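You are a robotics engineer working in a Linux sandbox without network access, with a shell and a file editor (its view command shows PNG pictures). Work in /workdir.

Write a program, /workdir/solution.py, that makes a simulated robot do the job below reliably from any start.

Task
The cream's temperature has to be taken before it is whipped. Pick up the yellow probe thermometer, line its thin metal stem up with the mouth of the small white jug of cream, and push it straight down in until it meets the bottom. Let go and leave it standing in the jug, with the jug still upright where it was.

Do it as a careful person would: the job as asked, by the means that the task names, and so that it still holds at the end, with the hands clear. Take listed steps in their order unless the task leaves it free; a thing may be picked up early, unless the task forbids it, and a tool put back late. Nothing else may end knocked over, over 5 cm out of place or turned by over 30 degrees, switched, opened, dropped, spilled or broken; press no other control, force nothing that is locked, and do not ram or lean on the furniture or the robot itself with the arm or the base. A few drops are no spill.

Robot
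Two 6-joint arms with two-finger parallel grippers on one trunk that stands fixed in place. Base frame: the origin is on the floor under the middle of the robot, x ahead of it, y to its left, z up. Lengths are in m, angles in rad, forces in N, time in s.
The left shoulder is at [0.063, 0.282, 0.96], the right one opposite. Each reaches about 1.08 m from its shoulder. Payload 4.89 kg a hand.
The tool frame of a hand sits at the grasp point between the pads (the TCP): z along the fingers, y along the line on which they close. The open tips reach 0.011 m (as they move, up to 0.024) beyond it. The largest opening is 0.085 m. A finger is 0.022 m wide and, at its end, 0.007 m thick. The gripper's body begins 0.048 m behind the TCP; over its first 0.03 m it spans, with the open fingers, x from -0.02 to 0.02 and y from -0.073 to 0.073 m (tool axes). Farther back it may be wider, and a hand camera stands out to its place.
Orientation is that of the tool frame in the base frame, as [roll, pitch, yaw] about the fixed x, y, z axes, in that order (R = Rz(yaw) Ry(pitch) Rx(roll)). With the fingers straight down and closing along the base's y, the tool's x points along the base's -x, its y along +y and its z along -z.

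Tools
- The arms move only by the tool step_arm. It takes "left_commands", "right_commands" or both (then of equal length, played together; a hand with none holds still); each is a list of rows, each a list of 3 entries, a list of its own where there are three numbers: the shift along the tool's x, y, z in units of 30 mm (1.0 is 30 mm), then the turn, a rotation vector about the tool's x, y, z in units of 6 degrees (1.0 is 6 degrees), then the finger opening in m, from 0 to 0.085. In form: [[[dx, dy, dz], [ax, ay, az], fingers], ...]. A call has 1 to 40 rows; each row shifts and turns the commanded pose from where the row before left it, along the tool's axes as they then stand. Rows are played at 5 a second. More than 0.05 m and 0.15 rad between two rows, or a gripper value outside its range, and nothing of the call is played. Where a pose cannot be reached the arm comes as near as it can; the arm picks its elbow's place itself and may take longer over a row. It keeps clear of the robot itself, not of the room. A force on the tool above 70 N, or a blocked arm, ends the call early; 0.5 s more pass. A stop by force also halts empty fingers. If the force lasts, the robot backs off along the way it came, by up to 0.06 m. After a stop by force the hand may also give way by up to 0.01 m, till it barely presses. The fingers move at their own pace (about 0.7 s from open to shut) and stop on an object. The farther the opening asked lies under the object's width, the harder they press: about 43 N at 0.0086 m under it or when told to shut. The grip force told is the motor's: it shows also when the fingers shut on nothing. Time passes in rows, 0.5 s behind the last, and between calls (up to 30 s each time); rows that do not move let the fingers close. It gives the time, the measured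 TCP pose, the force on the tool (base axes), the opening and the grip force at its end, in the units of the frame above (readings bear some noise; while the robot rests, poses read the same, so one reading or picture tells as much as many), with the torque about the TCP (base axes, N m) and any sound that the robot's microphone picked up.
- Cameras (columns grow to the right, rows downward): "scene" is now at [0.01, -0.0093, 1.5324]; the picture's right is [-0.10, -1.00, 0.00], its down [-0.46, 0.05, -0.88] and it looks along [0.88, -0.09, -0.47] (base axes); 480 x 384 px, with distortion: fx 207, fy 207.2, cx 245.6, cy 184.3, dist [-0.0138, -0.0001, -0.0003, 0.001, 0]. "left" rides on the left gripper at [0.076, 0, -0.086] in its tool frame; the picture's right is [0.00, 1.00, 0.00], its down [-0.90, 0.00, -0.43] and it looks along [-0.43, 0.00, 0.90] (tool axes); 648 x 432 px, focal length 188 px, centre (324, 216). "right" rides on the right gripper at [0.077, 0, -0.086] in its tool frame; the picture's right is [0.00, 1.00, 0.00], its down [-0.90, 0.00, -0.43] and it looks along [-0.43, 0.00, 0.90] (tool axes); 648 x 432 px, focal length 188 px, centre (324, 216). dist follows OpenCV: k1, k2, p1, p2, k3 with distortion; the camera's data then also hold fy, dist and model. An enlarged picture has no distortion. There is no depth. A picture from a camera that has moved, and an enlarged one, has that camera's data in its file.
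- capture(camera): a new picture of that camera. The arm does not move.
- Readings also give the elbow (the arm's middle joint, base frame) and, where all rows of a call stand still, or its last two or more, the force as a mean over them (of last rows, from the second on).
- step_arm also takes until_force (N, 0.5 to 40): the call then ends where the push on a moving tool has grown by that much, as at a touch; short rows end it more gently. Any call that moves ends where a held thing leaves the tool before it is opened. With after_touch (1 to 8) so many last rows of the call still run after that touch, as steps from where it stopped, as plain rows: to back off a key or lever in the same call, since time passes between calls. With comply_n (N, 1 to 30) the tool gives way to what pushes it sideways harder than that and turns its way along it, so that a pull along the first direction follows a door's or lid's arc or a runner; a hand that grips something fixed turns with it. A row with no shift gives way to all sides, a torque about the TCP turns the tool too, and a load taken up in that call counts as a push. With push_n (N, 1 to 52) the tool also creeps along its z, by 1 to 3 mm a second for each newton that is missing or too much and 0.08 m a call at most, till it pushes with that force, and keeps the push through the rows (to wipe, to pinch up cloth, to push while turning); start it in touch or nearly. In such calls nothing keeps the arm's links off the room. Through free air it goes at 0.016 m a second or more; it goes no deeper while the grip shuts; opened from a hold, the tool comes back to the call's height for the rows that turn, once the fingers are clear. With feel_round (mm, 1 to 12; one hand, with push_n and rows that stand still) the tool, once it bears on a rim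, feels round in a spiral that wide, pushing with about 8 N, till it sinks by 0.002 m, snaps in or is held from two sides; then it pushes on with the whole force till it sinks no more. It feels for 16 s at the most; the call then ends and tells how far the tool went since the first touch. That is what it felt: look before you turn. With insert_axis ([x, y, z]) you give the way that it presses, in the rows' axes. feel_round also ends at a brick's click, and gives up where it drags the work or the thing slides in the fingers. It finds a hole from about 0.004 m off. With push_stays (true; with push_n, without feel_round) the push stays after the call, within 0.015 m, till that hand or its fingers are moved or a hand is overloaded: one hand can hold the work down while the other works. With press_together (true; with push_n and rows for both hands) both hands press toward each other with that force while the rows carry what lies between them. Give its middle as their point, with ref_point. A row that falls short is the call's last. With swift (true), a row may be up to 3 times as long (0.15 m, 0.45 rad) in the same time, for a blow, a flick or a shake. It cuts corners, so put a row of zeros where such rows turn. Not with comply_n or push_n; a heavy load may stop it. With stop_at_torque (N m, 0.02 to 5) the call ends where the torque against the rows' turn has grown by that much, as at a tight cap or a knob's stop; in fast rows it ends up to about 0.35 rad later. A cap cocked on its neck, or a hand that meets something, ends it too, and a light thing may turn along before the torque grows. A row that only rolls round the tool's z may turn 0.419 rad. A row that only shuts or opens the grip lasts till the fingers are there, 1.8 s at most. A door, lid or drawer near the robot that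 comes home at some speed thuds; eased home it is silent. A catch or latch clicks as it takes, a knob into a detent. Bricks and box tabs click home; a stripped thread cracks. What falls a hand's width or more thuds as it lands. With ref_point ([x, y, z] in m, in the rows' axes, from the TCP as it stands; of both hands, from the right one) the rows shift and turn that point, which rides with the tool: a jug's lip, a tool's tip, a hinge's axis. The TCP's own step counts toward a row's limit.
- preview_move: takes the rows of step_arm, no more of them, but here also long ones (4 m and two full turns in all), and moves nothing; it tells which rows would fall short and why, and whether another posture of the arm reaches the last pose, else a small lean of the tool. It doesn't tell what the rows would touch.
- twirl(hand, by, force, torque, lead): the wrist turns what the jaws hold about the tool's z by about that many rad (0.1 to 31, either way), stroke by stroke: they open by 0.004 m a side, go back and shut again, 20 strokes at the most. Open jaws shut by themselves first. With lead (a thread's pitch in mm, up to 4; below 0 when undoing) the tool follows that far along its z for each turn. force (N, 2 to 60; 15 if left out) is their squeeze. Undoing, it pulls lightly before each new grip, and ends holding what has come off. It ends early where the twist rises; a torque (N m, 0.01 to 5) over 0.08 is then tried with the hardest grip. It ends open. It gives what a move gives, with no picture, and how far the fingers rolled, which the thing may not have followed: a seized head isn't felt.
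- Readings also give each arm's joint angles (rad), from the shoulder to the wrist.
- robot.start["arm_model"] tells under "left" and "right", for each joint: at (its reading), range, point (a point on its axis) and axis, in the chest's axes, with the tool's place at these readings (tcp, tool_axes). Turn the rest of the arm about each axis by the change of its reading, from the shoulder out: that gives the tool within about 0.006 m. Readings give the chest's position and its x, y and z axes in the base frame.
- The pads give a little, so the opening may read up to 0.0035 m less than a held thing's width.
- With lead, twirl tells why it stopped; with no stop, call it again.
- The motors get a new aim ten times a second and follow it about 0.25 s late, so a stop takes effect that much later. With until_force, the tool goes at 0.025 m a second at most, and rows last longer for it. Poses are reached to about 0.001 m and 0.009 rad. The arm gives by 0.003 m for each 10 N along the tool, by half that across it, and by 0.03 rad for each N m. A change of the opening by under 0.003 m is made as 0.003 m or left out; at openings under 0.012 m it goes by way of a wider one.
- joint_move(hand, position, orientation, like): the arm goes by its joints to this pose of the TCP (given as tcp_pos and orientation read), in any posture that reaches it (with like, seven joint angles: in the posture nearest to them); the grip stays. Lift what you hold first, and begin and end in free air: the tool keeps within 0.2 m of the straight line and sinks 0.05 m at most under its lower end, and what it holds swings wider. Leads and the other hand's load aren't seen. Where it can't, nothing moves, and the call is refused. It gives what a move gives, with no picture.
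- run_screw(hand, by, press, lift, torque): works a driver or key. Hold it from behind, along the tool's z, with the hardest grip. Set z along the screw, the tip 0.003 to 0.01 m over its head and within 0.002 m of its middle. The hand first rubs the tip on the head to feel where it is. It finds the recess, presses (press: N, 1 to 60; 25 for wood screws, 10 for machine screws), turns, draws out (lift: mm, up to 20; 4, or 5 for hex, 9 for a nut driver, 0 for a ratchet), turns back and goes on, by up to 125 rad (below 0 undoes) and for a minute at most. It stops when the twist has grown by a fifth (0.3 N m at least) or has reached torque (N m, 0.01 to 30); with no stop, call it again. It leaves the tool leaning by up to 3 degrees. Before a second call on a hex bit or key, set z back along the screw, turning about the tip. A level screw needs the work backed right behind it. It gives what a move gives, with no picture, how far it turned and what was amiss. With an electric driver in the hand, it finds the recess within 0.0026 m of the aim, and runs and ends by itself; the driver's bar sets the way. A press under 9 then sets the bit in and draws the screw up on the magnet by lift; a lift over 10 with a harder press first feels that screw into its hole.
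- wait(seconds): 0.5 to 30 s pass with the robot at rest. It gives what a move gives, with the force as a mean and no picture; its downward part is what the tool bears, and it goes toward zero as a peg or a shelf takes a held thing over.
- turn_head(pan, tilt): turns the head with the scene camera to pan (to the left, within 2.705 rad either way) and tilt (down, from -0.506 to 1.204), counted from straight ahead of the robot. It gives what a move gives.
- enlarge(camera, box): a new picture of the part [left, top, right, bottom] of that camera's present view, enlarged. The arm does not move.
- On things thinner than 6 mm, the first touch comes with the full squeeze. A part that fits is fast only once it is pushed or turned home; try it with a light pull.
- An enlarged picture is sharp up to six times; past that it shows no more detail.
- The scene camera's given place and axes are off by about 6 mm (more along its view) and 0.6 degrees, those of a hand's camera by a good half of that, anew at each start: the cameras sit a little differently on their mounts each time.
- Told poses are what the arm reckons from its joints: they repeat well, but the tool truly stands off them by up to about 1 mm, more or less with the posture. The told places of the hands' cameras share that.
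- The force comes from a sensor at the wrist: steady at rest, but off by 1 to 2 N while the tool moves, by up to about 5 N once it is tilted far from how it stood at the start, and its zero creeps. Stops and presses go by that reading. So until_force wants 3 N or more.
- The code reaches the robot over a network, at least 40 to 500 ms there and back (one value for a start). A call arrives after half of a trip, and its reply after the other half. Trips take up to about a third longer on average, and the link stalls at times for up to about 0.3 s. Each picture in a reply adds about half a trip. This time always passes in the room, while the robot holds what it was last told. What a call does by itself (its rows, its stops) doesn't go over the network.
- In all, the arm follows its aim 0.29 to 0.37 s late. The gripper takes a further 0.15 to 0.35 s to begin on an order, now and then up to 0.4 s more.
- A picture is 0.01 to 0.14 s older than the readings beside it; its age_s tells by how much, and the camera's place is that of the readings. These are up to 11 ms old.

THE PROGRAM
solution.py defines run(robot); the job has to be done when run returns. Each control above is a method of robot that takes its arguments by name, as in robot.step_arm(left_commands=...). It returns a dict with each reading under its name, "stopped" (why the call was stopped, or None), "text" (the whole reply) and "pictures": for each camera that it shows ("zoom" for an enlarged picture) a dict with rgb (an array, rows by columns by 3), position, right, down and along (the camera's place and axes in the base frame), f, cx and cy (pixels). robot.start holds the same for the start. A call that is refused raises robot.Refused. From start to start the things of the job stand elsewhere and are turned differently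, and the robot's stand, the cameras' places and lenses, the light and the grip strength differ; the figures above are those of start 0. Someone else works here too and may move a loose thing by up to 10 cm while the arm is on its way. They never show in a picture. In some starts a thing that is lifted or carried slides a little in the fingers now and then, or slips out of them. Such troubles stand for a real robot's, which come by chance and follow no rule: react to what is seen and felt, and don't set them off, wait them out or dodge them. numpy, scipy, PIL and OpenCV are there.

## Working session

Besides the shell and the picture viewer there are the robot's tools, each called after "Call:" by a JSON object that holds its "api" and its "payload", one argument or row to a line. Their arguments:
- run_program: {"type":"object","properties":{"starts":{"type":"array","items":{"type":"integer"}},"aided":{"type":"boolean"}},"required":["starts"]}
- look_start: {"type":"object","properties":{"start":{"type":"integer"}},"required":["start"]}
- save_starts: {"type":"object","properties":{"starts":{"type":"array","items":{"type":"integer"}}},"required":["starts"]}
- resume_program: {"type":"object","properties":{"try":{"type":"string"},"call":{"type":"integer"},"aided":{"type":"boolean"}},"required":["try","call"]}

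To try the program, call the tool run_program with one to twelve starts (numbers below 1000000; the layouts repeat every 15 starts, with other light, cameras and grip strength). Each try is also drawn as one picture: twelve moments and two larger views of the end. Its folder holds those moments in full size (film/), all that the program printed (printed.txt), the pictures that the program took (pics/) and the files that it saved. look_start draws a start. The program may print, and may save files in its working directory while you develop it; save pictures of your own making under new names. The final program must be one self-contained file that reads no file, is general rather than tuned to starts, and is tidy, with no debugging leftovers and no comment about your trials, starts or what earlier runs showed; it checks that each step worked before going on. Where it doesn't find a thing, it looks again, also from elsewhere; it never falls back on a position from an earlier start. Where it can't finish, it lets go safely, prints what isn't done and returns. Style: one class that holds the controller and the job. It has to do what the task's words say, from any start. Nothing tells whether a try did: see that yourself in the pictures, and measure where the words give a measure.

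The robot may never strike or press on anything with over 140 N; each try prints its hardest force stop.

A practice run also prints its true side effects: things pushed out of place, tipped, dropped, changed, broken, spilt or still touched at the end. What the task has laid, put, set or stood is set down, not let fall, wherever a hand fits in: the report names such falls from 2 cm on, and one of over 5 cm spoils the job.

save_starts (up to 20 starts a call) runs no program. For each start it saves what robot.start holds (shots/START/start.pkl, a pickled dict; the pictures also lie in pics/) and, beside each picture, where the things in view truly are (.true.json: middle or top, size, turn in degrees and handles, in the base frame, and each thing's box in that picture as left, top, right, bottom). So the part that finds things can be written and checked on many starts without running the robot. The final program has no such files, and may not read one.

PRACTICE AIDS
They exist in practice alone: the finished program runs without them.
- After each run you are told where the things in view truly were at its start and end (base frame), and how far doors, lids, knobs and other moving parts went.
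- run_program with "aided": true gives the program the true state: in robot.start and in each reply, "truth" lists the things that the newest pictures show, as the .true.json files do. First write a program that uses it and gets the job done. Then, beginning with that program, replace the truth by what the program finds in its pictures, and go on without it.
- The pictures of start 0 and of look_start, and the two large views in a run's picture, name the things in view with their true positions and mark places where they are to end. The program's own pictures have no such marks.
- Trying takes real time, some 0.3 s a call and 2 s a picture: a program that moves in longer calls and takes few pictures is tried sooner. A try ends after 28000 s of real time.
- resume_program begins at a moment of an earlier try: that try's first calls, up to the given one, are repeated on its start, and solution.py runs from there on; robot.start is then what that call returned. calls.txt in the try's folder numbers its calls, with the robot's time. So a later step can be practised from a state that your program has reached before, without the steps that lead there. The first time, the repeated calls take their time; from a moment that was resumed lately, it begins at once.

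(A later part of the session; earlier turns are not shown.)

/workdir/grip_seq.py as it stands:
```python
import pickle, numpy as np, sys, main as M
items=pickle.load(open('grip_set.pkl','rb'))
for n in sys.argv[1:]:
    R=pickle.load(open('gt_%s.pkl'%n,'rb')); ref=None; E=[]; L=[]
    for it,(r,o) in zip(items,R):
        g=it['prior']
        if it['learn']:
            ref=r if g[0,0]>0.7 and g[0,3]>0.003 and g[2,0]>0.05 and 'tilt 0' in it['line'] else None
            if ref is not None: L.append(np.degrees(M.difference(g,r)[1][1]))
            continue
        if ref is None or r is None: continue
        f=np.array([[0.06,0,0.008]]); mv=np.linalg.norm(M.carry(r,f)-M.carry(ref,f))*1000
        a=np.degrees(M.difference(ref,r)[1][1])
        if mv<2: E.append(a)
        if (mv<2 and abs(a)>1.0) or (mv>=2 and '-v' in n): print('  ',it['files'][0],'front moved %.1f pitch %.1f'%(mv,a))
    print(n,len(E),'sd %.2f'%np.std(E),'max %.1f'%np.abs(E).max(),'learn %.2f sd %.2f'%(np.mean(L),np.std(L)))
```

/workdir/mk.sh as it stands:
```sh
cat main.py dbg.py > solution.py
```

View /workdir/m.png

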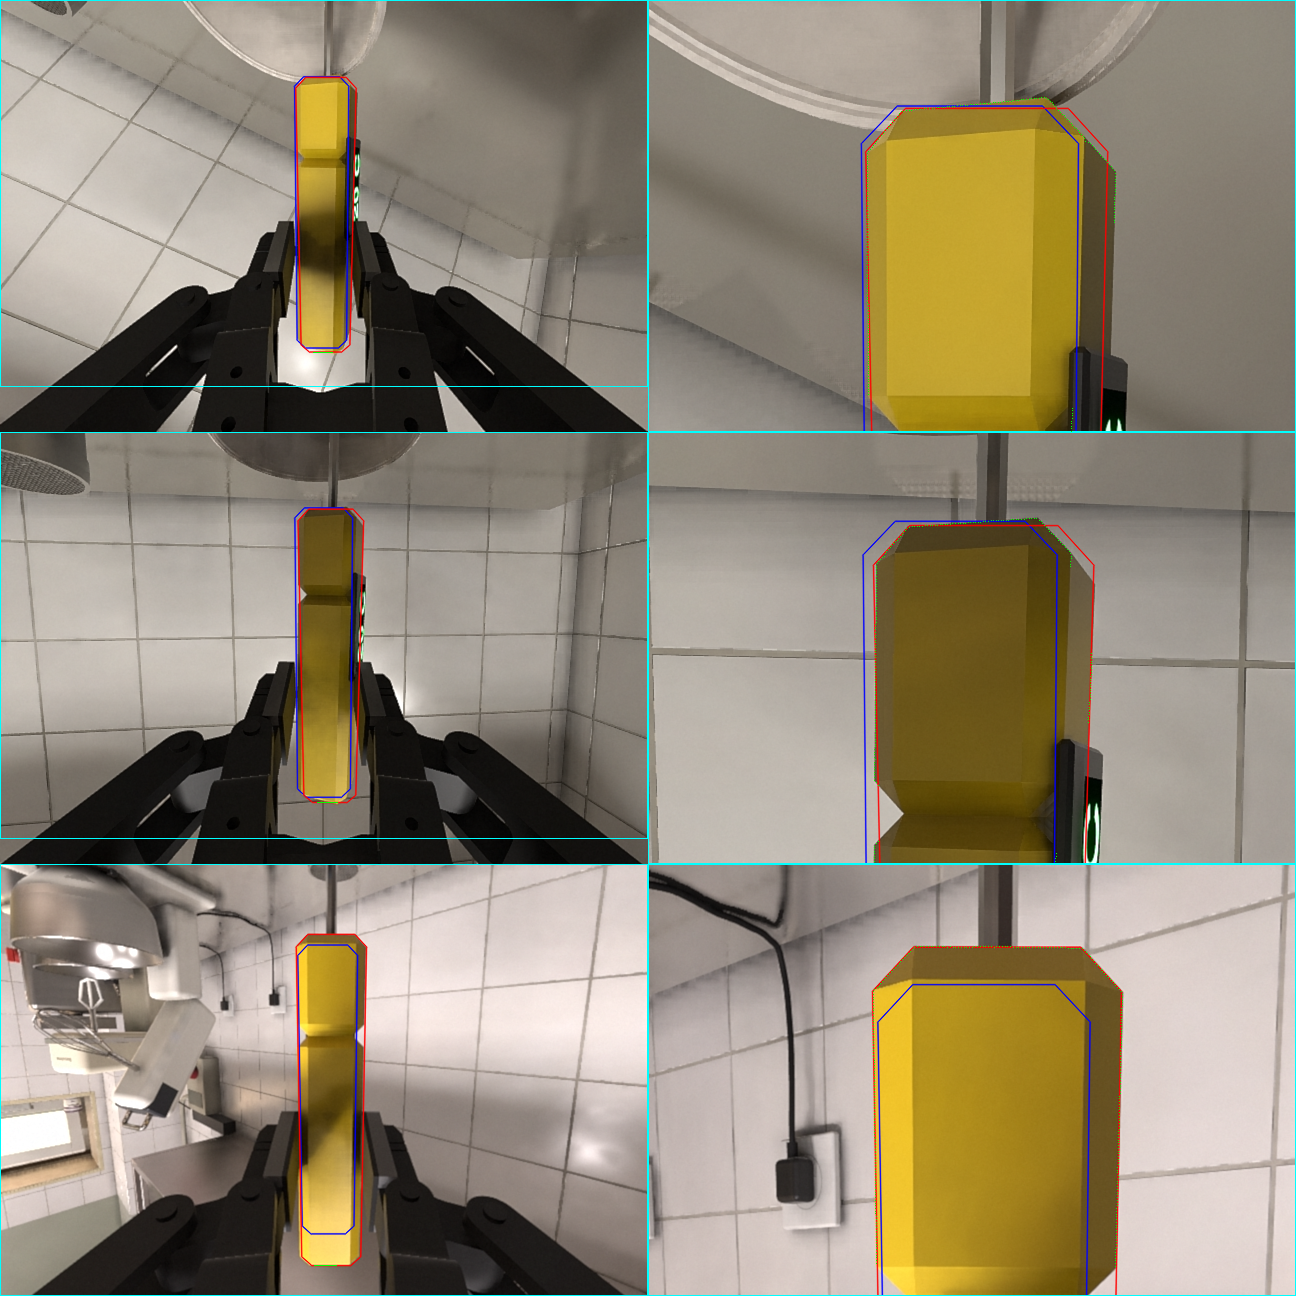

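```bash
cd /workdir && OMP_NUM_THREADS=1 python3 grip_test.py main | grep -v nofar; python3 grip_seq.py main | tail -3; (time OMP_NUM_THREADS=1 timeout 500 python3 plan_test.py) 2>&1 | tail -25; sh mk.sh
```

```text
318 none 93 [0.455 0.67  0.714 0.82  0.914]
runs/021_start1/pics/031_zoom.png False [0.011 0.    0.024] [-0.87 -0.   -0.5 ] 0.48 (array([ 1.7, -3.5,  1.3]), np.float64(0.7))
runs/021_start1/pics/035_zoom.png False [0.013 0.    0.02 ] [-0.81 -0.   -0.58] 0.63 (array([ 1.2, -3.6, -3.2]), np.float64(4.9))
runs/021_start1/pics/038_zoom.png False [ 0.011 -0.     0.024] [-0.86 -0.   -0.52] 0.6 (array([ 1.7, -3.4,  1.5]), np.float64(0.5))
runs/021_start1/pics/077_zoom.png False [0.011 0.    0.022] [ 0.94 -0.    0.34] 0.82 (array([-0.2,  3.5,  2.7]), np.float64(0.4))
runs/021_start1/pics/083_zoom.png False [0.011 0.    0.022] [ 0.94 -0.    0.34] 0.79 (array([-0.1,  3.4,  2.8]), np.float64(0.6))
runs/021_start12/pics/039_zoom.png False [0.026 0.    0.042] [-0.8   0.   -0.61] 0.71 (array([4.8, 1. , 0.5]), np.float64(1.5))
runs/021_start12/pics/078_zoom.png False [ 0.011 -0.     0.021] [0.94 0.   0.34] 0.84 (array([ 1.2, -1.6, -0.4]), np.float64(1.7))
runs/021_start12/pics/082_zoom.png False [0.012 0.    0.023] [ 0.93 -0.    0.37] 0.82 (array([ 0.1, -1.3,  1.4]), np.float64(0.4))
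runs/021_start12/pics/088_zoom.png False [0.012 0.    0.023] [ 0.93 -0.    0.37] 0.83 (array([-0. , -1.4,  1.4]), np.float64(0.5))
runs/021_start2/pics/038_zoom.png False [0.012 0.    0.016] [ 1.   -0.    0.09] 0.83 (array([0.8, 2.2, 1.8]), np.float64(1.1))
runs/021_start2/pics/042_zoom.png False [ 0.012 -0.     0.017] [0.99 0.   0.11] 0.84 (array([0.5, 2.2, 2.7]), np.float64(0.2))
runs/021_start2/pics/049_zoom.png False [ 0.012 -0.     0.017] [0.99 0.   0.11] 0.79 (array([0. , 2.3, 2.7]), np.float64(0.2))
runs/021_start6/pics/028_zoom.png True [0.01  0.    0.025] [0.86 0.   0.51] 0.71 (array([-0.6, -0.6,  1.2]), np.float64(-0.2))
runs/021_start6/pics/032_zoom.png False [0.01  0.    0.025] [0.86 0.   0.51] 0.62 (array([-0.7, -0.6,  1.1]), np.float64(-0.3))
runs/022_start0/pics/037_zoom.png False [0.012 0.    0.016] [ 1.   -0.    0.09] 0.77 (array([0.8, 2.5, 5.5]), np.float64(-0.1))
runs/022_start0/pics/043_zoom.png False [0.012 0.    0.016] [ 1.   -0.    0.09] 0.73 (array([0.7, 2.2, 5.4]), np.float64(-0.1))
runs/022_start11/pics/093_zoom.png False [ 0.011 -0.     0.02 ] [ 0.94 -0.    0.34] 0.78 (array([ 4.9,  0.3, -3.5]), np.float64(3.0))
runs/022_start14/pics/028_zoom.png True [0.012 0.    0.012] [ 1. -0.  0.] 0.72 (array([ 0.3, -0.7,  1.6]), np.float64(-0.1))
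runs/022_start14/pics/038_zoom.png False [0.012 0.    0.012] [ 1. -0.  0.] 0.55 (array([ 0.1, -0.7,  1.7]), np.float64(-0.1))
runs/022_start14/pics/041_zoom.png False [0.012 0.    0.012] [ 1. -0.  0.] 0.69 (array([ 0.3, -0.7,  1.7]), np.float64(0.1))
runs/022_start14/pics/073_zoom.png True [ 0.011 -0.     0.021] [ 0.94 -0.    0.34] 0.75 (array([ 0.5,  3.1, -1.8]), np.float64(-0.2))
runs/022_start14/pics/077_zoom.png False [ 0.011 -0.     0.021] [ 0.94 -0.    0.34] 0.75 (array([ 0.6,  3.1, -2. ]), np.float64(-0.4))
runs/022_start4/pics/068_zoom.png True [0.011 0.    0.021] [ 0.94 -0.    0.34] 0.78 (array([-1. , -1.4,  2.2]), np.float64(-0.2))
runs/022_start4/pics/072_zoom.png False [0.011 0.    0.021] [ 0.94 -0.    0.34] 0.48 (array([-0.9, -1.6, -0.1]), np.float64(2.0))
runs/022_start5/pics/075_zoom.png False [ 0.012 -0.     0.021] [ 0.94 -0.    0.34] 0.79 (array([-0.1,  0.8,  0.1]), np.float64(0.7))
runs/022_start5/pics/081_zoom.png False [ 0.012 -0.     0.021] [ 0.94 -0.    0.34] 0.78 (array([-0.3,  0.9,  0.1]), np.float64(0.3))
runs/022_start8/pics/026_zoom.png True [ 0.012 -0.     0.015] [1.   0.   0.09] 0.82 (array([-0.1,  0.4, -2.4]), np.float64(-0.2))
runs/022_start9/pics/091_zoom.png True [ 0.011 -0.     0.021] [0.94 0.   0.35] 0.76 (array([ 0.9, -0.4,  1.7]), np.float64(-0.2))
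runs/022_start9/pics/094_zoom.png False [ 0.011 -0.     0.021] [0.94 0.   0.35] 0.75 (array([ 0.9, -0.4,  1.7]), np.float64(-0.3))
runs/025_start0/pics/142_zoom.png True [0.005 0.004 0.031] [0.96 0.   0.27] 0.81 (array([0.8, 0.3, 1.6]), np.float64(2.1))
runs/025_start0/pics/185_zoom.png True [0.01  0.003 0.028] [0.96 0.   0.28] 0.7 (array([0.8, 0.4, 1.7]), np.float64(2.2))
runs/025_start3/pics/078_zoom.png False [-0.013  0.     0.019] [0.97 0.   0.26] 0.8 (array([ 0. ,  0.2, 11.4]), np.float64(0.3))
runs/025_start3/pics/084_zoom.png False [-0.013  0.     0.019] [0.97 0.   0.26] 0.74 (array([ 0.1,  0.2, 11.3]), np.float64(0.3))
runs/025_start3/pics/116_zoom.png False [0.01  0.001 0.02 ] [0.96 0.   0.28] 0.7 (array([1. , 0.5, 1.3]), np.float64(0.4))
runs/025_start3/pics/160_zoom.png False [0.017 0.001 0.023] [0.98 0.   0.2 ] 0.73 (array([0.7, 0.6, 1.2]), np.float64(2.4))
runs/025_start3/pics/205_zoom.png False [0.013 0.    0.024] [ 0.92 -0.    0.38] 0.84 (array([-2.9, -0.1, 10.7]), np.float64(-0.8))
runs/025_start3/pics/254_zoom.png False [0.01  0.    0.022] [0.96 0.   0.27] 0.7 (array([1.1, 0.2, 1.3]), np.float64(1.1))
runs/025_start3/pics/267_zoom.png False [0.01  0.    0.022] [0.96 0.   0.27] 0.71 (array([1.1, 0.2, 1.3]), np.float64(1.0))
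runs/025_start5/pics/115_zoom.png False [ 0.01  -0.001  0.026] [0.97 0.   0.24] 0.85 (array([ 1. , -0.2,  0.9]), np.float64(1.9))
runs/025_start7/pics/155_zoom.png False [0.011 0.    0.02 ] [0.94 0.   0.34] 0.71 (array([-0.6,  0.1,  2.5]), np.float64(0.5))
runs/025_start7/pics/159_zoom.png False [0.011 0.    0.02 ] [0.94 0.   0.34] 0.71 (array([-0.1,  0.3,  2.8]), np.float64(0.9))
runs/025_start7/pics/165_zoom.png False [0.011 0.    0.02 ] [0.94 0.   0.34] 0.7 (array([-0.6,  0.2,  2.6]), np.float64(0.4))
runs/025_start7/pics/191_zoom.png True [ 0.011 -0.001  0.03 ] [0.94 0.   0.34] 0.71 (array([-3.3, -1.8,  5.5]), np.float64(-7.1))
runs/025_start7/pics/194_zoom.png False [ 0.011 -0.001  0.03 ] [0.94 0.   0.34] 0.71 (array([-3.9, -2.7,  6.5]), np.float64(-8.2))
runs/025_start7/pics/198_zoom.png False [0.015 0.001 0.034] [0.84 0.   0.54] 0.73 (array([-10.4,  -0.6,   6.3]), np.float64(-20.2))
runs/025_start8/pics/094_zoom.png True [0.01  0.    0.025] [0.87 0.   0.49] 0.84 (array([-2.3,  0.5, -3.5]), np.float64(-0.1))
runs/025_start8/pics/112_zoom.png False [0.01  0.    0.025] [0.87 0.   0.49] 0.73 (array([-2.1,  0.7, -3.6]), np.float64(0.4))
runs/025_start8/pics/143_zoom.png False [ 0.006 -0.     0.029] [0.83 0.   0.56] 0.45 (array([0.9, 0.2, 2.5]), np.float64(4.4))
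runs/025_start8/pics/146_zoom.png False [ 0.006 -0.     0.029] [0.83 0.   0.56] 0.79 (array([3.5, 0.2, 5.5]), np.float64(9.4))
runs/025_start8/pics/150_zoom.png False [ 0.007 -0.     0.029] [0.81 0.   0.58] 0.85 (array([ 1.2, -0.2,  3.6]), np.float64(5.9))
runs/025_start8/pics/155_zoom.png False [ 0.006 -0.     0.029] [0.83 0.   0.56] 0.75 (array([2.9, 0. , 4.9]), np.float64(8.5))
runs/025_start8/pics/159_zoom.png False [ 0.007 -0.     0.029] [0.81 0.   0.58] 0.79 (array([1.4, 0.1, 3.7]), np.float64(6.3))
runs/025_start8/pics/165_zoom.png False [ 0.006 -0.     0.029] [0.83 0.   0.56] 0.31 (array([ 1. , -0.1,  2.7]), np.float64(4.8))
runs/026_start15/pics/037_zoom.png False [ 0.02  -0.     0.016] [1.   0.   0.09] 0.79 (array([-0.1,  3.8,  5.7]), np.float64(0.2))
runs/026_start15/pics/043_zoom.png False [ 0.02  -0.     0.016] [1.   0.   0.09] 0.65 (array([-0. ,  3.5,  5.6]), np.float64(0.3))
runs/026_start16/pics/047_zoom.png True [0.024 0.    0.052] [-0.78 -0.   -0.62] 0.67 (array([ 0.9, -0.9, -3.2]), np.float64(-1.9))
runs/026_start16/pics/051_zoom.png False [0.024 0.    0.052] [-0.78 -0.   -0.62] 0.62 (array([ 1. , -1.5, -4.8]), np.float64(-1.7))
runs/026_start16/pics/058_zoom.png False [ 0.016 -0.002  0.07 ] [-0.78 -0.   -0.62] 0.66 None
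runs/026_start16/pics/120_zoom.png False [0.007 0.    0.019] [0.94 0.   0.34] 0.83 (array([ 3.9,  1.5, -4.3]), np.float64(0.5))
runs/026_start16/pics/130_zoom.png False [ 0.01 -0.    0.02] [ 0.93 -0.    0.36] 0.84 (array([ 1.4,  1.3, -3.9]), np.float64(-0.6))
runs/026_start17/pics/036_zoom.png False [ 0.02  -0.     0.015] [1.   0.   0.09] 0.67 (array([ 3.7, -0.2, -2.2]), np.float64(1.3))
runs/026_start17/pics/040_zoom.png False [0.022 0.    0.017] [0.99 0.   0.12] 0.8 (array([ 0.9, -0.3, -0.8]), np.float64(-0.1))
runs/026_start17/pics/046_zoom.png False [0.022 0.    0.017] [0.99 0.   0.12] 0.77 (array([ 0.8, -0.2, -0.8]), np.float64(-0.2))
runs/026_start18/pics/047_zoom.png True [0.026 0.    0.043] [-0.76  0.   -0.65] 0.81 (array([ 4.1,  0.4, -0.1]), np.float64(-0.9))
runs/026_start18/pics/051_zoom.png False [0.026 0.    0.043] [-0.76  0.   -0.65] 0.84 (array([3.9, 0.4, 0.1]), np.float64(-1.3))
runs/026_start18/pics/054_zoom.png False [ 0.027 -0.     0.043] [-0.75  0.   -0.66] 0.82 (array([ 4.5,  0.5, -0.7]), np.float64(-0.3))
runs/026_start18/pics/058_zoom.png False [ 0.026 -0.     0.043] [-0.76  0.   -0.65] 0.8 (array([ 4.2,  0.3, -0.2]), np.float64(-0.9))
runs/026_start18/pics/096_zoom.png False [0.007 0.    0.017] [0.98 0.   0.21] 0.72 (array([-0.8, -0.6, -1.6]), np.float64(0.2))
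runs/026_start18/pics/102_zoom.png False [0.007 0.    0.017] [0.98 0.   0.21] 0.71 (array([-1.1, -0.2, -1.6]), np.float64(-0.1))
runs/026_start19/pics/082_zoom.png False [0.019 0.    0.024] [0.94 0.   0.34] 0.75 (array([-1.2, -0.9, -0.5]), np.float64(0.6))
runs/026_start19/pics/086_zoom.png False [ 0.02  -0.     0.023] [0.93 0.   0.37] 0.75 (array([-1.2, -0.8, -1. ]), np.float64(-0.5))
runs/026_start20/pics/030_zoom.png True [0.015 0.    0.033] [ 0.76 -0.    0.65] 0.6 (array([-3.8, -0.7,  3.1]), np.float64(-1.2))
runs/026_start20/pics/033_zoom.png False [0.015 0.    0.033] [ 0.76 -0.    0.65] 0.59 (array([-3.7, -0.6,  2.9]), np.float64(-1.4))
runs/026_start20/pics/046_zoom.png False [0.015 0.    0.033] [ 0.76 -0.    0.65] 0.79 (array([-3.7, -0.8,  2.6]), np.float64(-1.1))
runs/026_start21/pics/028_zoom.png True [ 0.018 -0.     0.024] [ 0.94 -0.    0.35] 0.25 (array([ 2.1,  0.6, -4.6]), np.float64(-0.5))
runs/026_start21/pics/032_zoom.png False [ 0.018 -0.     0.024] [ 0.94 -0.    0.35] 0.19 (array([ 2.2,  0.7, -4.5]), np.float64(-0.3))
runs/026_start21/pics/037_zoom.png False [ 0.018 -0.     0.024] [ 0.94 -0.    0.35] 0.77 (array([ 2.2,  0.9, -4.4]), np.float64(0.1))
runs/026_start21/pics/043_zoom.png False [ 0.018 -0.     0.024] [ 0.94 -0.    0.35] 0.76 (array([ 2.2,  0.8, -4.4]), np.float64(0.1))
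runs/026_start22/pics/108_zoom.png True [0.028 0.    0.039] [-0.82 -0.   -0.57] 0.8 (array([ 0.8, -2.4,  1.4]), np.float64(-6.7))
runs/026_start22/pics/203_zoom.png False [0.019 0.    0.02 ] [0.98 0.   0.2 ] 0.79 (array([ 4.3,  3.5, -3.2]), np.float64(1.7))
runs/026_start22/pics/207_zoom.png False [0.023 0.    0.022] [0.97 0.   0.23] 0.76 (array([-0.2,  3.2, -2. ]), np.float64(-0.2))
runs/026_start22/pics/212_zoom.png False [0.023 0.    0.022] [0.97 0.   0.23] 0.75 (array([ 0.9,  3.4, -2. ]), np.float64(-0.2))
runs/026_start23/pics/038_zoom.png False [ 0.02  -0.     0.014] [ 0.99 -0.    0.12] 0.77 (array([ 0.2,  5.8, -2.2]), np.float64(-2.5))
runs/026_start23/pics/050_zoom.png False [0.02  0.    0.016] [ 1.   -0.    0.09] 0.75 (array([ 0. ,  5.9, -1.1]), np.float64(-0.5))
runs/026_start24/pics/028_zoom.png True [ 0.006 -0.     0.016] [ 0.98 -0.    0.21] 0.67 (array([0.3, 0.4, 4.8]), np.float64(0.1))
runs/026_start24/pics/032_zoom.png False [ 0.006 -0.     0.016] [ 0.98 -0.    0.21] 0.72 (array([0.2, 0.4, 4.9]), np.float64(0.1))
runs/026_start24/pics/041_zoom.png False [0.006 0.    0.015] [ 0.97 -0.    0.23] 0.73 (array([0.3, 0.4, 3.6]), np.float64(-1.4))
runs/026_start24/pics/047_zoom.png False [0.006 0.    0.015] [ 0.97 -0.    0.23] 0.75 (array([0.4, 0.4, 3.7]), np.float64(-1.3))
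runs/026_start25/pics/041_zoom.png False [0.018 0.    0.024] [0.94 0.   0.34] 0.69 (array([-1.6,  0.4,  2.9]), np.float64(-0.1))
runs/026_start25/pics/053_zoom.png False [0.018 0.    0.024] [0.94 0.   0.34] 0.85 (array([-1.5,  0.5,  2.9]), np.float64(0.1))
runs/026_start26/pics/078_zoom.png False [0.017 0.    0.028] [0.86 0.   0.51] 0.81 (array([-0.8, -0.4, -1.5]), np.float64(-0.5))
runs/026_start26/pics/082_zoom.png False [ 0.022 -0.     0.02 ] [ 0.75 -0.    0.66] 0.7 (array([ 5.7, -0.5, -3.9]), np.float64(4.4))
runs/026_start26/pics/119_zoom.png False [ 0.018 -0.     0.028] [0.86 0.   0.5 ] 0.82 (array([-0.8, -0.1, -1.7]), np.float64(-0.5))
   runs/025_start8/pics/106_zoom.png front moved 1.4 pitch 1.3
   runs/026_start19/pics/086_zoom.png front moved 0.7 pitch 1.2
main 76 sd 0.37 max 1.3 learn -0.20 sd 0.33
0 right tilt 5 along -0.031 way 1 ease 0.64 push 0.83 255 180 0.4
1 right tilt -30 along 0.021 way -1 ease 0.55 RELAY 0.89 at [ 0.798 -0.2  ] 90 -> right tilt 12 along -0.023 way 1 True push 1.00 218 180 1.3
2 right tilt 5 along -0.021 way 1 ease 0.76 push 0.66 262 180 0.4
3 right tilt 5 along -0.008 way 1 ease 0.49 push 0.47 210 180 0.4
4 left tilt -25 along -0.028 way 1 ease 0.76 RELAY 1.02 at [ 0.798 -0.05 ] 75 -> right tilt 20 along -0.026 way 1 True push 1.05 218 90 1.3
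5 left tilt 30 along 0.026 way 1 ease 0.40 RELAY 0.99 at [0.898 0.15 ] -60 -> left tilt 20 along -0.026 way 1 True push 1.05 120 90 1.5
6 right tilt 20 along -0.026 way 1 ease 1.00 push 1.05 218 90 0.4
7 left tilt -15 along 0.039 way 1 ease 0.78 RELAY 1.03 at [0.768 0.2  ] -90 -> left tilt 20 along -0.026 way 1 True push 1.05 150 90 1.3
8 left tilt 5 along -0.031 way 1 ease 0.51 push 0.72 225 180 0.4
9 right tilt 12 along -0.010 way 1 ease 0.75 push 0.80 240 180 0.4
10 left tilt 20 along -0.026 way 1 ease 1.00 push 1.05 128 90 0.4
11 right tilt -10 along 0.015 way 1 ease 1.00 RELAY 1.01 at [ 0.808 -0.05 ] -105 -> left tilt 30 along -0.029 way 1 True push 1.05 142 90 1.1
12 right tilt -30 along 0.044 way 1 ease 0.67 RELAY 0.92 at [ 0.768 -0.15 ] 90 -> right tilt 20 along -0.026 way 1 True push 1.05 210 90 1.3
13 left tilt 20 along -0.036 way 1 ease 0.52 push 1.05 165 90 0.4
14 right tilt 0 along -0.012 way 1 ease 0.96 RELAY 0.85 at [ 0.818 -0.15 ] -45 -> left tilt 12 along -0.033 way 1 True push 0.95 172 90 1.2

real	0m13.268s
user	0m12.925s
sys	0m0.078s
```

Call:
{"api": "run_program", "payload": {
  "starts": [22,26,3,4,16,20,0,7,12,18],
  "aided": true
}}

```text
start 22: the program ran to its end; ended at 232 s after 118 calls; force stops 0; side effects: none; picture: runs/027_start22/film.png
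truly, at the start (base frame, m): probe thermometer middle [0.79, 0.155, 0.882], turned -115.0 degrees; cream jug top [0.966, 0.21, 0.874], turned -52.0 degrees
truly, at the end (base frame, m): probe thermometer middle [0.946, 0.175, 0.982], turned 62.0 degrees; cream jug top [0.966, 0.21, 0.874], turned -52.0 degrees; cream whipper whisk middle [0.801, -0.428, 1.192], turned to 0.0 degrees (shut 0.0, open 360.0)
truly, parts that move: cream whipper whisk turns from 0 (shut) to 360 (open) degrees: 0 at the start, 0 to 0 on the way, 0 at the end
Done: the thermometer stands on the bottom of the jug, resting against its rim.
calls 118 picks 4 drags 0 lays 1 pushes 1

start 26: the program ran to its end; ended at 179 s after 78 calls; force stops 0; side effects: none; picture: runs/027_start26/film.png
truly, at the start (base frame, m): probe thermometer middle [0.837, -0.09, 0.882], turned -144.0 degrees; cream jug top [1.013, 0.143, 0.874], turned -121.0 degrees; cream whipper whisk middle [0.801, -0.428, 1.192], turned to 0.0 degrees (shut 0.0, open 360.0)
truly, at the end (base frame, m): probe thermometer middle [1.008, 0.103, 0.983], turned 72.0 degrees; cream jug top [1.013, 0.143, 0.874], turned -121.0 degrees; cream whipper whisk middle [0.801, -0.428, 1.192], turned to 0.0 degrees (shut 0.0, open 360.0)
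truly, parts that move: cream whipper whisk turns from 0 (shut) to 360 (open) degrees: 0 at the start, 0 to 0 on the way, 0 at the end
Done: the thermometer stands on the bottom of the jug, resting against its rim.
calls 78 picks 2 drags 0 lays 1 pushes 1

start 3: the program ran to its end; ended at 180 s after 95 calls; force stops 0; side effects: none; picture: runs/027_start3/film.png
truly, at the start (base frame, m): probe thermometer middle [0.755, -0.072, 0.882], turned -86.0 degrees; jug of cream middle [0.872, 0.147, 0.925], turned -107.0 degrees
truly, at the end (base frame, m): probe thermometer middle [0.881, 0.093, 0.983], turned 121.0 degrees; cream jug top [0.863, 0.129, 0.874], turned -108.0 degrees
truly, parts that move: cream whipper whisk turns from 0 (shut) to 360 (open) degrees: 0 at the start, 0 to 0 on the way, 0 at the end
Done: the thermometer stands on the bottom of the jug, resting against its rim.
calls 95 picks 3 drags 0 lays 1 pushes 1

start 4: the program ran to its end; ended at 148 s after 75 calls; force stops 0; side effects: none; picture: runs/027_start4/film.png
truly, at the start (base frame, m): probe thermometer middle [0.857, 0.043, 0.882], turned 108.0 degrees; cream jug top [0.799, 0.291, 0.874], turned 28.0 degrees; jug of cream middle [0.779, 0.28, 0.925], turned 28.0 degrees
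truly, at the end (base frame, m): probe thermometer middle [0.826, 0.266, 0.983], turned 135.0 degrees; cream jug top [0.797, 0.293, 0.874], turned 28.0 degrees; cream whipper whisk middle [0.751, -0.478, 1.192], turned to 0.0 degrees (shut 0.0, open 360.0)
truly, parts that move: cream whipper whisk turns from 0 (shut) to 360 (open) degrees: 0 at the start, 0 to 0 on the way, 0 at the end
Done: the thermometer stands on the bottom of the jug, resting against its rim.
calls 75 picks 2 drags 0 lays 1 pushes 1

start 16: the program ran to its end; ended at 233 s after 119 calls; force stops 0; side effects: none; picture: runs/027_start16/film.png
truly, at the start (base frame, m): probe thermometer middle [0.902, 0.005, 0.882], turned 175.0 degrees; cream jug top [0.801, 0.14, 0.874], turned 137.0 degrees; jug of cream middle [0.818, 0.124, 0.925], turned 137.0 degrees
truly, at the end (base frame, m): probe thermometer middle [0.82, 0.104, 0.983], turned 122.0 degrees; cream jug top [0.801, 0.14, 0.874], turned 137.0 degrees
truly, parts that move: cream whipper whisk turns from 0 (shut) to 360 (open) degrees: 0 at the start, 0 to 0 on the way, 0 at the end
Done: the thermometer stands on the bottom of the jug, resting against its rim.
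calls 119 picks 4 drags 0 lays 1 pushes 1

start 20: the program ran to its end; ended at 146 s after 77 calls; force stops 0; side effects: none; picture: runs/027_start20/film.png
truly, at the start (base frame, m): probe thermometer middle [0.945, -0.091, 0.882], turned -63.0 degrees; cream jug top [0.741, -0.009, 0.874], turned -131.0 degrees; jug of cream middle [0.756, 0.008, 0.925], turned -131.0 degrees; whipper bowl middle [0.893, -0.443, 0.969], turned -90.0 degrees
truly, at the end (base frame, m): probe thermometer middle [0.707, -0.029, 0.983], turned 30.0 degrees; cream jug top [0.741, -0.009, 0.874], turned -131.0 degrees
truly, parts that move: cream whipper whisk turns from 0 (shut) to 360 (open) degrees: 0 at the start, 0 to 0 on the way, 0 at the end
Done: the thermometer stands on the bottom of the jug, resting against its rim.
calls 77 picks 2 drags 0 lays 1 pushes 1

start 0: the program ran to its end; ended at 85 s after 53 calls; force stops 0; side effects: none; picture: runs/027_start0/film.png
truly, at the start (base frame, m): probe thermometer middle [0.811, -0.224, 0.882], turned -122.0 degrees; cream jug top [0.7, 0.273, 0.874], turned -122.0 degrees; cream whipper whisk middle [0.801, -0.478, 1.192], turned to 0.0 degrees (shut 0.0, open 360.0); jug of cream middle [0.712, 0.292, 0.925], turned -122.0 degrees; whipper bowl middle [0.843, -0.493, 0.969], turned -90.0 degrees
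truly, at the end (base frame, m): probe thermometer middle [0.721, 0.307, 0.981], turned -122.0 degrees; cream jug top [0.7, 0.273, 0.874], turned -122.0 degrees; cream whipper whisk middle [0.801, -0.478, 1.192], turned to 0.0 degrees (shut 0.0, open 360.0)
truly, parts that move: cream whipper whisk turns from 0 (shut) to 360 (open) degrees: 0 at the start, 0 to 0 on the way, 0 at the end; cream whipper head turns from 0 (shut) to 55 (open) degrees: 55 at the start, 55 to 55 on the way, 55 at the end
Done: the thermometer stands on the bottom of the jug, resting against its rim.
calls 53 picks 1 drags 0 lays 0 pushes 1

start 7: the program ran to its end; ended at 148 s after 72 calls; force stops 0; side effects: none; picture: runs/027_start7/film.png
truly, at the start (base frame, m): probe thermometer middle [0.79, 0.155, 0.882], turned -115.0 degrees; cream jug top [0.966, 0.21, 0.874], turned -52.0 degrees
truly, at the end (base frame, m): probe thermometer middle [0.995, 0.194, 0.982], turned 151.0 degrees; cream jug top [0.96, 0.214, 0.874], turned -53.0 degrees; cream whipper whisk middle [0.801, -0.428, 1.192], turned to 0.0 degrees (shut 0.0, open 360.0)
truly, parts that move: cream whipper whisk turns from 0 (shut) to 360 (open) degrees: 0 at the start, 0 to 0 on the way, 0 at the end
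Done: the thermometer stands on the bottom of the jug, resting against its rim.
calls 72 picks 2 drags 0 lays 1 pushes 1

start 12: the program ran to its end; ended at 238 s after 112 calls; force stops 0; side effects: none; picture: runs/027_start12/film.png
truly, at the start (base frame, m): probe thermometer middle [0.851, -0.276, 0.882], turned 158.0 degrees; cream jug top [0.86, 0.163, 0.874], turned -139.0 degrees; jug of cream middle [0.877, 0.178, 0.925], turned -139.0 degrees; whipper bowl middle [0.843, -0.493, 0.969], turned -90.0 degrees
truly, at the end (base frame, m): probe thermometer middle [0.881, 0.131, 0.982], turned 129.0 degrees; cream jug top [0.858, 0.164, 0.874], turned -139.0 degrees; cream whipper whisk middle [0.801, -0.478, 1.192], turned to 0.0 degrees (shut 0.0, open 360.0)
truly, parts that move: cream whipper whisk turns from 0 (shut) to 360 (open) degrees: 0 at the start, 0 to 0 on the way, 0 at the end; cream whipper head turns from 0 (shut) to 55 (open) degrees: 55 at the start, 55 to 55 on the way, 55 at the end
Done: the thermometer stands on the bottom of the jug, resting against its rim.
calls 112 picks 4 drags 0 lays 1 pushes 1

start 18: the program ran to its end; ended at 87 s after 49 calls; force stops 0; side effects: none; picture: runs/027_start18/film.png
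truly, at the start (base frame, m): probe thermometer middle [0.755, -0.072, 0.882], turned -86.0 degrees; jug of cream middle [0.872, 0.147, 0.925], turned -107.0 degrees
truly, at the end (base frame, m): probe thermometer middle [0.895, 0.147, 0.983], turned -150.0 degrees; cream jug top [0.863, 0.124, 0.874], turned -107.0 degrees
Done: the thermometer stands on the bottom of the jug, resting against its rim.
calls 49 picks 1 drags 0 lays 0 pushes 1
```

```bash
cd /workdir && cat seq.sh lg.sh && sh seq.sh runs/027_start22 runs/027_start3 runs/027_start16 runs/027_start12 runs/027_start20 runs/027_start7 2>&1 | cut -c1-200
```

```text
for d in "$@"; do echo "== $d"; sh lg.sh $d 250 | grep "STOP\|< pick_up\|< push_in\|< line_up\|< rest_on\|< take_stock\|seen_grip  = None\|feel_counter  = False\|measure_grip  = False\|< lift_out\|< drag\|< lay" | sed 's/^ *//; s/ *([0-9.]*s) *//; s/  = /=/; s/< //; s/#.*STOP.*left the tool.*/SLIP/; s/ *$//' | cut -c1-50 | tr '\n' '|' ; echo; done
grep -v "enlarge {'camera': 'scene'\|find_leaning\|< travel.*True" $(find $1 -name log.txt) | sed -E "s/'box': \[[^]]*\]//; s/STOP stopped in row ([0-9]+) \((left|right) hand\): the force on the tool changed.*/TOUCH\1/; s/\{'camera': '(left|right)', \}/\1/" | cut -c1-${2:-190}
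== runs/027_start22
take_stock=False|seen_grip=None|pick_up=True|seen_grip=None|lay_down=None|take_stock=False|SLIP|pick_up=False|take_stock=False|SLIP|pick_up=False|take_stock=False|pick_up=True|line_up=2.6180|push_in=T
== runs/027_start3
take_stock=False|pick_up=False|take_stock=False|seen_grip=None|pick_up=True|seen_grip=None|lay_down=None|take_stock=False|pick_up=True|line_up=3.6652|push_in=True|rest_on_rim=None|take_stock=True|
== runs/027_start16
take_stock=False|SLIP|pick_up=False|take_stock=False|SLIP|pick_up=False|take_stock=False|pick_up=True|seen_grip=None|lay_down=None|take_stock=False|pick_up=True|line_up=3.6652|push_in=True|rest_on_rim
== runs/027_start12
take_stock=False|pick_up=False|take_stock=False|pick_up=True|SLIP|lay_down=None|take_stock=False|SLIP|pick_up=False|take_stock=False|pick_up=True|line_up=3.7961|push_in=True|rest_on_rim=None|take_stoc
== runs/027_start20
take_stock=False|seen_grip=None|pick_up=True|seen_grip=None|lay_down=None|take_stock=False|pick_up=True|line_up=2.0944|push_in=True|rest_on_rim=None|take_stock=True|
== runs/027_start7
take_stock=False|seen_grip=None|pick_up=True|seen_grip=None|lay_down=None|take_stock=False|pick_up=True|line_up=2.6180|push_in=True|rest_on_rim=None|take_stock=True|
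```

```bash
cd /workdir && sh lg.sh runs/027_start3 200 | sed -n 1,75p
```

```text
#1 turn_head {'pan': 0.0, 'tilt': 0.58} TH [0.755, -0.072, 0.882] yaw -86.0 tilt 0 ft [0.87, 0.894]
#2 t=3.5 left 8 rows -> [0.3794 0.4296 1.1994] F[-1.1 -0.6 -0.2] op 0.0851 
#3 t=6.0 right 9 rows -> [ 0.3797 -0.4303  1.2001] F[-0.4  0.7 -0.6] op 0.0851 
> take_stock ()
  #4 capture {'camera': 'scene'} TH [0.755, -0.072, 0.882] yaw -86.0 tilt 0 ft [0.87, 0.894] ; JUG [0.865, 0.125, 0.874]
  < find_rim ((0.0430, 0.1100), [0.93 0.1  0.98]) = ([0.8512 0.1149 0.98  ], 0.8522)  
  < find_rim ((0.0340, 0.0950), [0.95  0.05  0.965]) = ([ 1.084  -0.1149  0.965 ], 0.9307)  
  < find_rim ((0.1150, 0.1670), [ 0.9   -0.45   1.037]) = ([ 0.8862 -0.557   1.037 ], 0.6330)  
  < find_lying  = (P[0.7374 -0.0155 0.8820|x -0.070 0.998 0.000|z 0.00 0.00 1.00], 0.9105)  
  < find_lying  = (P[0.7388 -0.0151 0.8820|x -0.071 0.998 0.000|z 0.00 0.00 1.00], 0.9665)  
  < find_lying  = (P[0.7387 -0.0163 0.8820|x -0.068 0.998 0.000|z 0.00 0.00 1.00], 0.7964)  
  < find_lying  = (P[0.7384 -0.0161 0.8820|x -0.075 0.997 0.000|z 0.00 0.00 1.00], 0.8751)  
  < find_lying  = (P[0.7383 -0.0151 0.8820|x -0.066 0.998 0.000|z 0.00 0.00 1.00], 0.9629)  
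  < find_lying  = (P[0.7381 -0.0149 0.8820|x -0.073 0.997 0.000|z 0.00 0.00 1.00], 0.9695)  
  < stem_sign  = -0.7583  
  > measure_jug (pic)
    #9 t=14.0 left 24 rows -> [0.853  0.1141 1.1252] F[ 0.  -0.4 -1.3] op 0.0851 
    #10 enlarge left TH [0.755, -0.072, 0.882] yaw -86.0 tilt 0 ft [0.87, 0.894] ; JUG [0.865, 0.125, 0.874]
    < find_rim ((0.0430, 0.1100), [0.8512 0.1149 0.98  ]) = ([0.8636 0.1265 0.98  ], 0.5753)  
    < find_rim ((0.0340, 0.0950), [0.95  0.05  0.965]) = ([ 1.1007 -0.1041  0.965 ], 0.9373)  
    < find_rim ((0.1150, 0.1670), [ 0.9   -0.45   1.037]) = ([ 0.8989 -0.5493  1.037 ], 0.6203)  
  < measure_jug  = None (1.2s) 
  > measure_probe ()
    #11 t=20.9 left 24 rows -> [0.3799 0.4299 1.2014] F[ 0.4 -0.4 -0.1] op 0.0851 
    #12 t=27.1 right 26 rows -> [0.7721 0.0064 1.0217] F[-0.1 -0.3  0.2] op 0.0851 
    #13 enlarge right TH [0.755, -0.072, 0.882] yaw -86.0 tilt 0 ft [0.87, 0.894] ; JUG [0.865, 0.125, 0.874]
    < find_lying  = (P[0.7519 -0.0073 0.8820|x -0.067 0.998 0.000|z 0.00 0.00 1.00], 0.9261)  
    < find_lying  = (P[0.7519 -0.0071 0.8820|x -0.068 0.998 0.000|z 0.00 0.00 1.00], 0.9709)  
    < find_lying  = (P[0.7523 -0.0066 0.8820|x -0.062 0.998 0.000|z 0.00 0.00 1.00], 0.9070)  
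    < stem_sign  = -1.2942  
    < find_rim ((0.0340, 0.0950), [ 1.1007 -0.1041  0.965 ]) = ([ 1.0712 -0.099   0.965 ], 0.0754)  
  < measure_probe  = None (0.8s) 
< take_stock  = False (3.6s) 
< plan_grasp  = (left, P[0.0070 -0.0000 0.0150|x 0.996 -0.000 0.087|z 0.09 0.00 -1.00], True)  
> pick_up (left, P[0.0070 -0.0000 0.0150|x 0.996 -0.000 0.087|z 0.09 0.00 -1.00], True)
  #14 t=33.9 right 26 rows -> [ 0.3805 -0.4307  1.2009] F[ 0.3 -0.3  0.4] op 0.0851 
  #15 t=40.3 left 27 rows -> [0.7509 0.0075 0.9642] F[ 0.1  0.3 -0.6] op 0.0553 
  #16 enlarge left TH [0.755, -0.072, 0.882] yaw -86.0 tilt 0 ft [0.87, 0.894] ; JUG [0.865, 0.125, 0.874]
  < find_lying  = (P[0.7498 -0.0136 0.8820|x -0.062 0.998 0.000|z 0.00 0.00 1.00], 0.8119)  
  < find_lying  = (P[0.7504 -0.0132 0.8820|x -0.062 0.998 0.000|z 0.00 0.00 1.00], 0.8465)  
  < find_lying  = (P[0.7510 -0.0124 0.8820|x -0.058 0.998 0.000|z 0.00 0.00 1.00], 0.9060)  
  < stem_sign  = -1.2609  
  #17 t=41.5 left 1 rows -> [0.7505 0.0015 0.9567] F[-1.  -0.2 -0.5] op 0.0553 
  #18 t=44.4 left 10 rows -> [ 0.7505 -0.0038  0.9005] F[ 0.1 -0.9  0.7] op 0.0553 
  #19 t=46.7 left 11 rows -> [ 0.7505 -0.0035  0.8906] F[ 0.1 -0.6  0.8] op 0.0556 TOUCH8
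  #20 t=47.8 left 2 rows -> [ 0.7508 -0.0046  0.896 ] F[-0.8 -0.5 -1.3] op 0.0553 
  < feel_counter  = True  
  #21 enlarge left TH [0.815, -0.028, 0.882] yaw -88.0 tilt 0 ft [0.87, 0.894] ; JUG [0.865, 0.125, 0.874]
  #22 t=49.5 left 4 rows -> [0.7505 0.0015 0.9656] F[ 0.3 -1.6  0.1] op 0.0553 
< pick_up  = False (0.8s) 
> take_stock ()
  #23 t=55.7 left 26 rows -> [0.3818 0.4305 1.2017] F[ 0.3 -0.7 -0.3] op 0.0851 
  #24 capture {'camera': 'scene'} TH [0.815, -0.028, 0.882] yaw -88.0 tilt 0 ft [0.87, 0.894] ; JUG [0.865, 0.125, 0.874]
  < find_rim ((0.0430, 0.1100), [0.93 0.1  0.98]) = ([0.8634 0.1267 0.98  ], 0.8257)  
  < find_rim ((0.0340, 0.0950), [0.95  0.05  0.965]) = ([ 1.1006 -0.1038  0.965 ], 0.9301)  
  < find_rim ((0.1150, 0.1670), [ 0.9   -0.45   1.037]) = ([ 0.8974 -0.5494  1.037 ], 0.6850)  
  < find_lying  = (P[0.8092 0.0388 0.8820|x -0.022 1.000 0.000|z 0.00 0.00 1.00], 0.9169)  
  < find_lying  = (P[0.8101 0.0392 0.8820|x -0.032 1.000 0.000|z 0.00 0.00 1.00], 0.9747)  
  < find_lying  = (P[0.8562 0.0409 0.8820|x -0.033 0.999 0.000|z 0.00 0.00 1.00], 0.0000)  
  < find_lying  = (P[0.8096 0.0374 0.8820|x -0.032 0.999 0.000|z 0.00 0.00 1.00], 0.7622)  
  < find_lying  = (P[0.8095 0.0368 0.8820|x -0.041 0.999 0.000|z 0.00 0.00 1.00], 0.8507)  
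  < find_lying  = (P[0.8094 0.0378 0.8820|x -0.042 0.999 0.000|z 0.00 0.00 1.00], 0.8578)  
  < stem_sign  = -0.7083  
  > measure_probe ()
    #29 t=63.5 left 24 rows -> [0.8016 0.0425 1.0621] F[-0.5 -1.  -0.4] op 0.0851 
    #30 enlarge left TH [0.815, -0.028, 0.882] yaw -88.0 tilt 0 ft [0.87, 0.894] ; JUG [0.865, 0.125, 0.874]
    < find_lying  = (P[0.8066 0.0440 0.8820|x -0.003 1.000 0.000|z 0.00 0.00 1.00], 0.8869)  
    < find_lying  = (P[0.8073 0.0431 0.8820|x -0.018 1.000 0.000|z 0.00 0.00 1.00], 0.9319)  
    < find_lying  = (P[0.8065 0.0422 0.8820|x -0.021 1.000 0.000|z 0.00 0.00 1.00], 0.9859)  
    < stem_sign  = -1.0904  
    < find_rim ((0.0340, 0.0950), [ 1.1006 -0.1038  0.965 ]) = ([ 1.0704 -0.0932  0.965 ], 0.3321)  
  < measure_probe  = None  
< take_stock  = False (2.2s) 
< plan_grasp  = (right, P[-0.0303 -0.0000 0.0358|x 0.866 0.000 -0.500|z -0.50 0.00 -0.87], False)  
> pick_up (right, P[-0.0303 -0.0000 0.0358|x 0.866 0.000 -0.500|z -0.50 0.00 -0.87], False)
```

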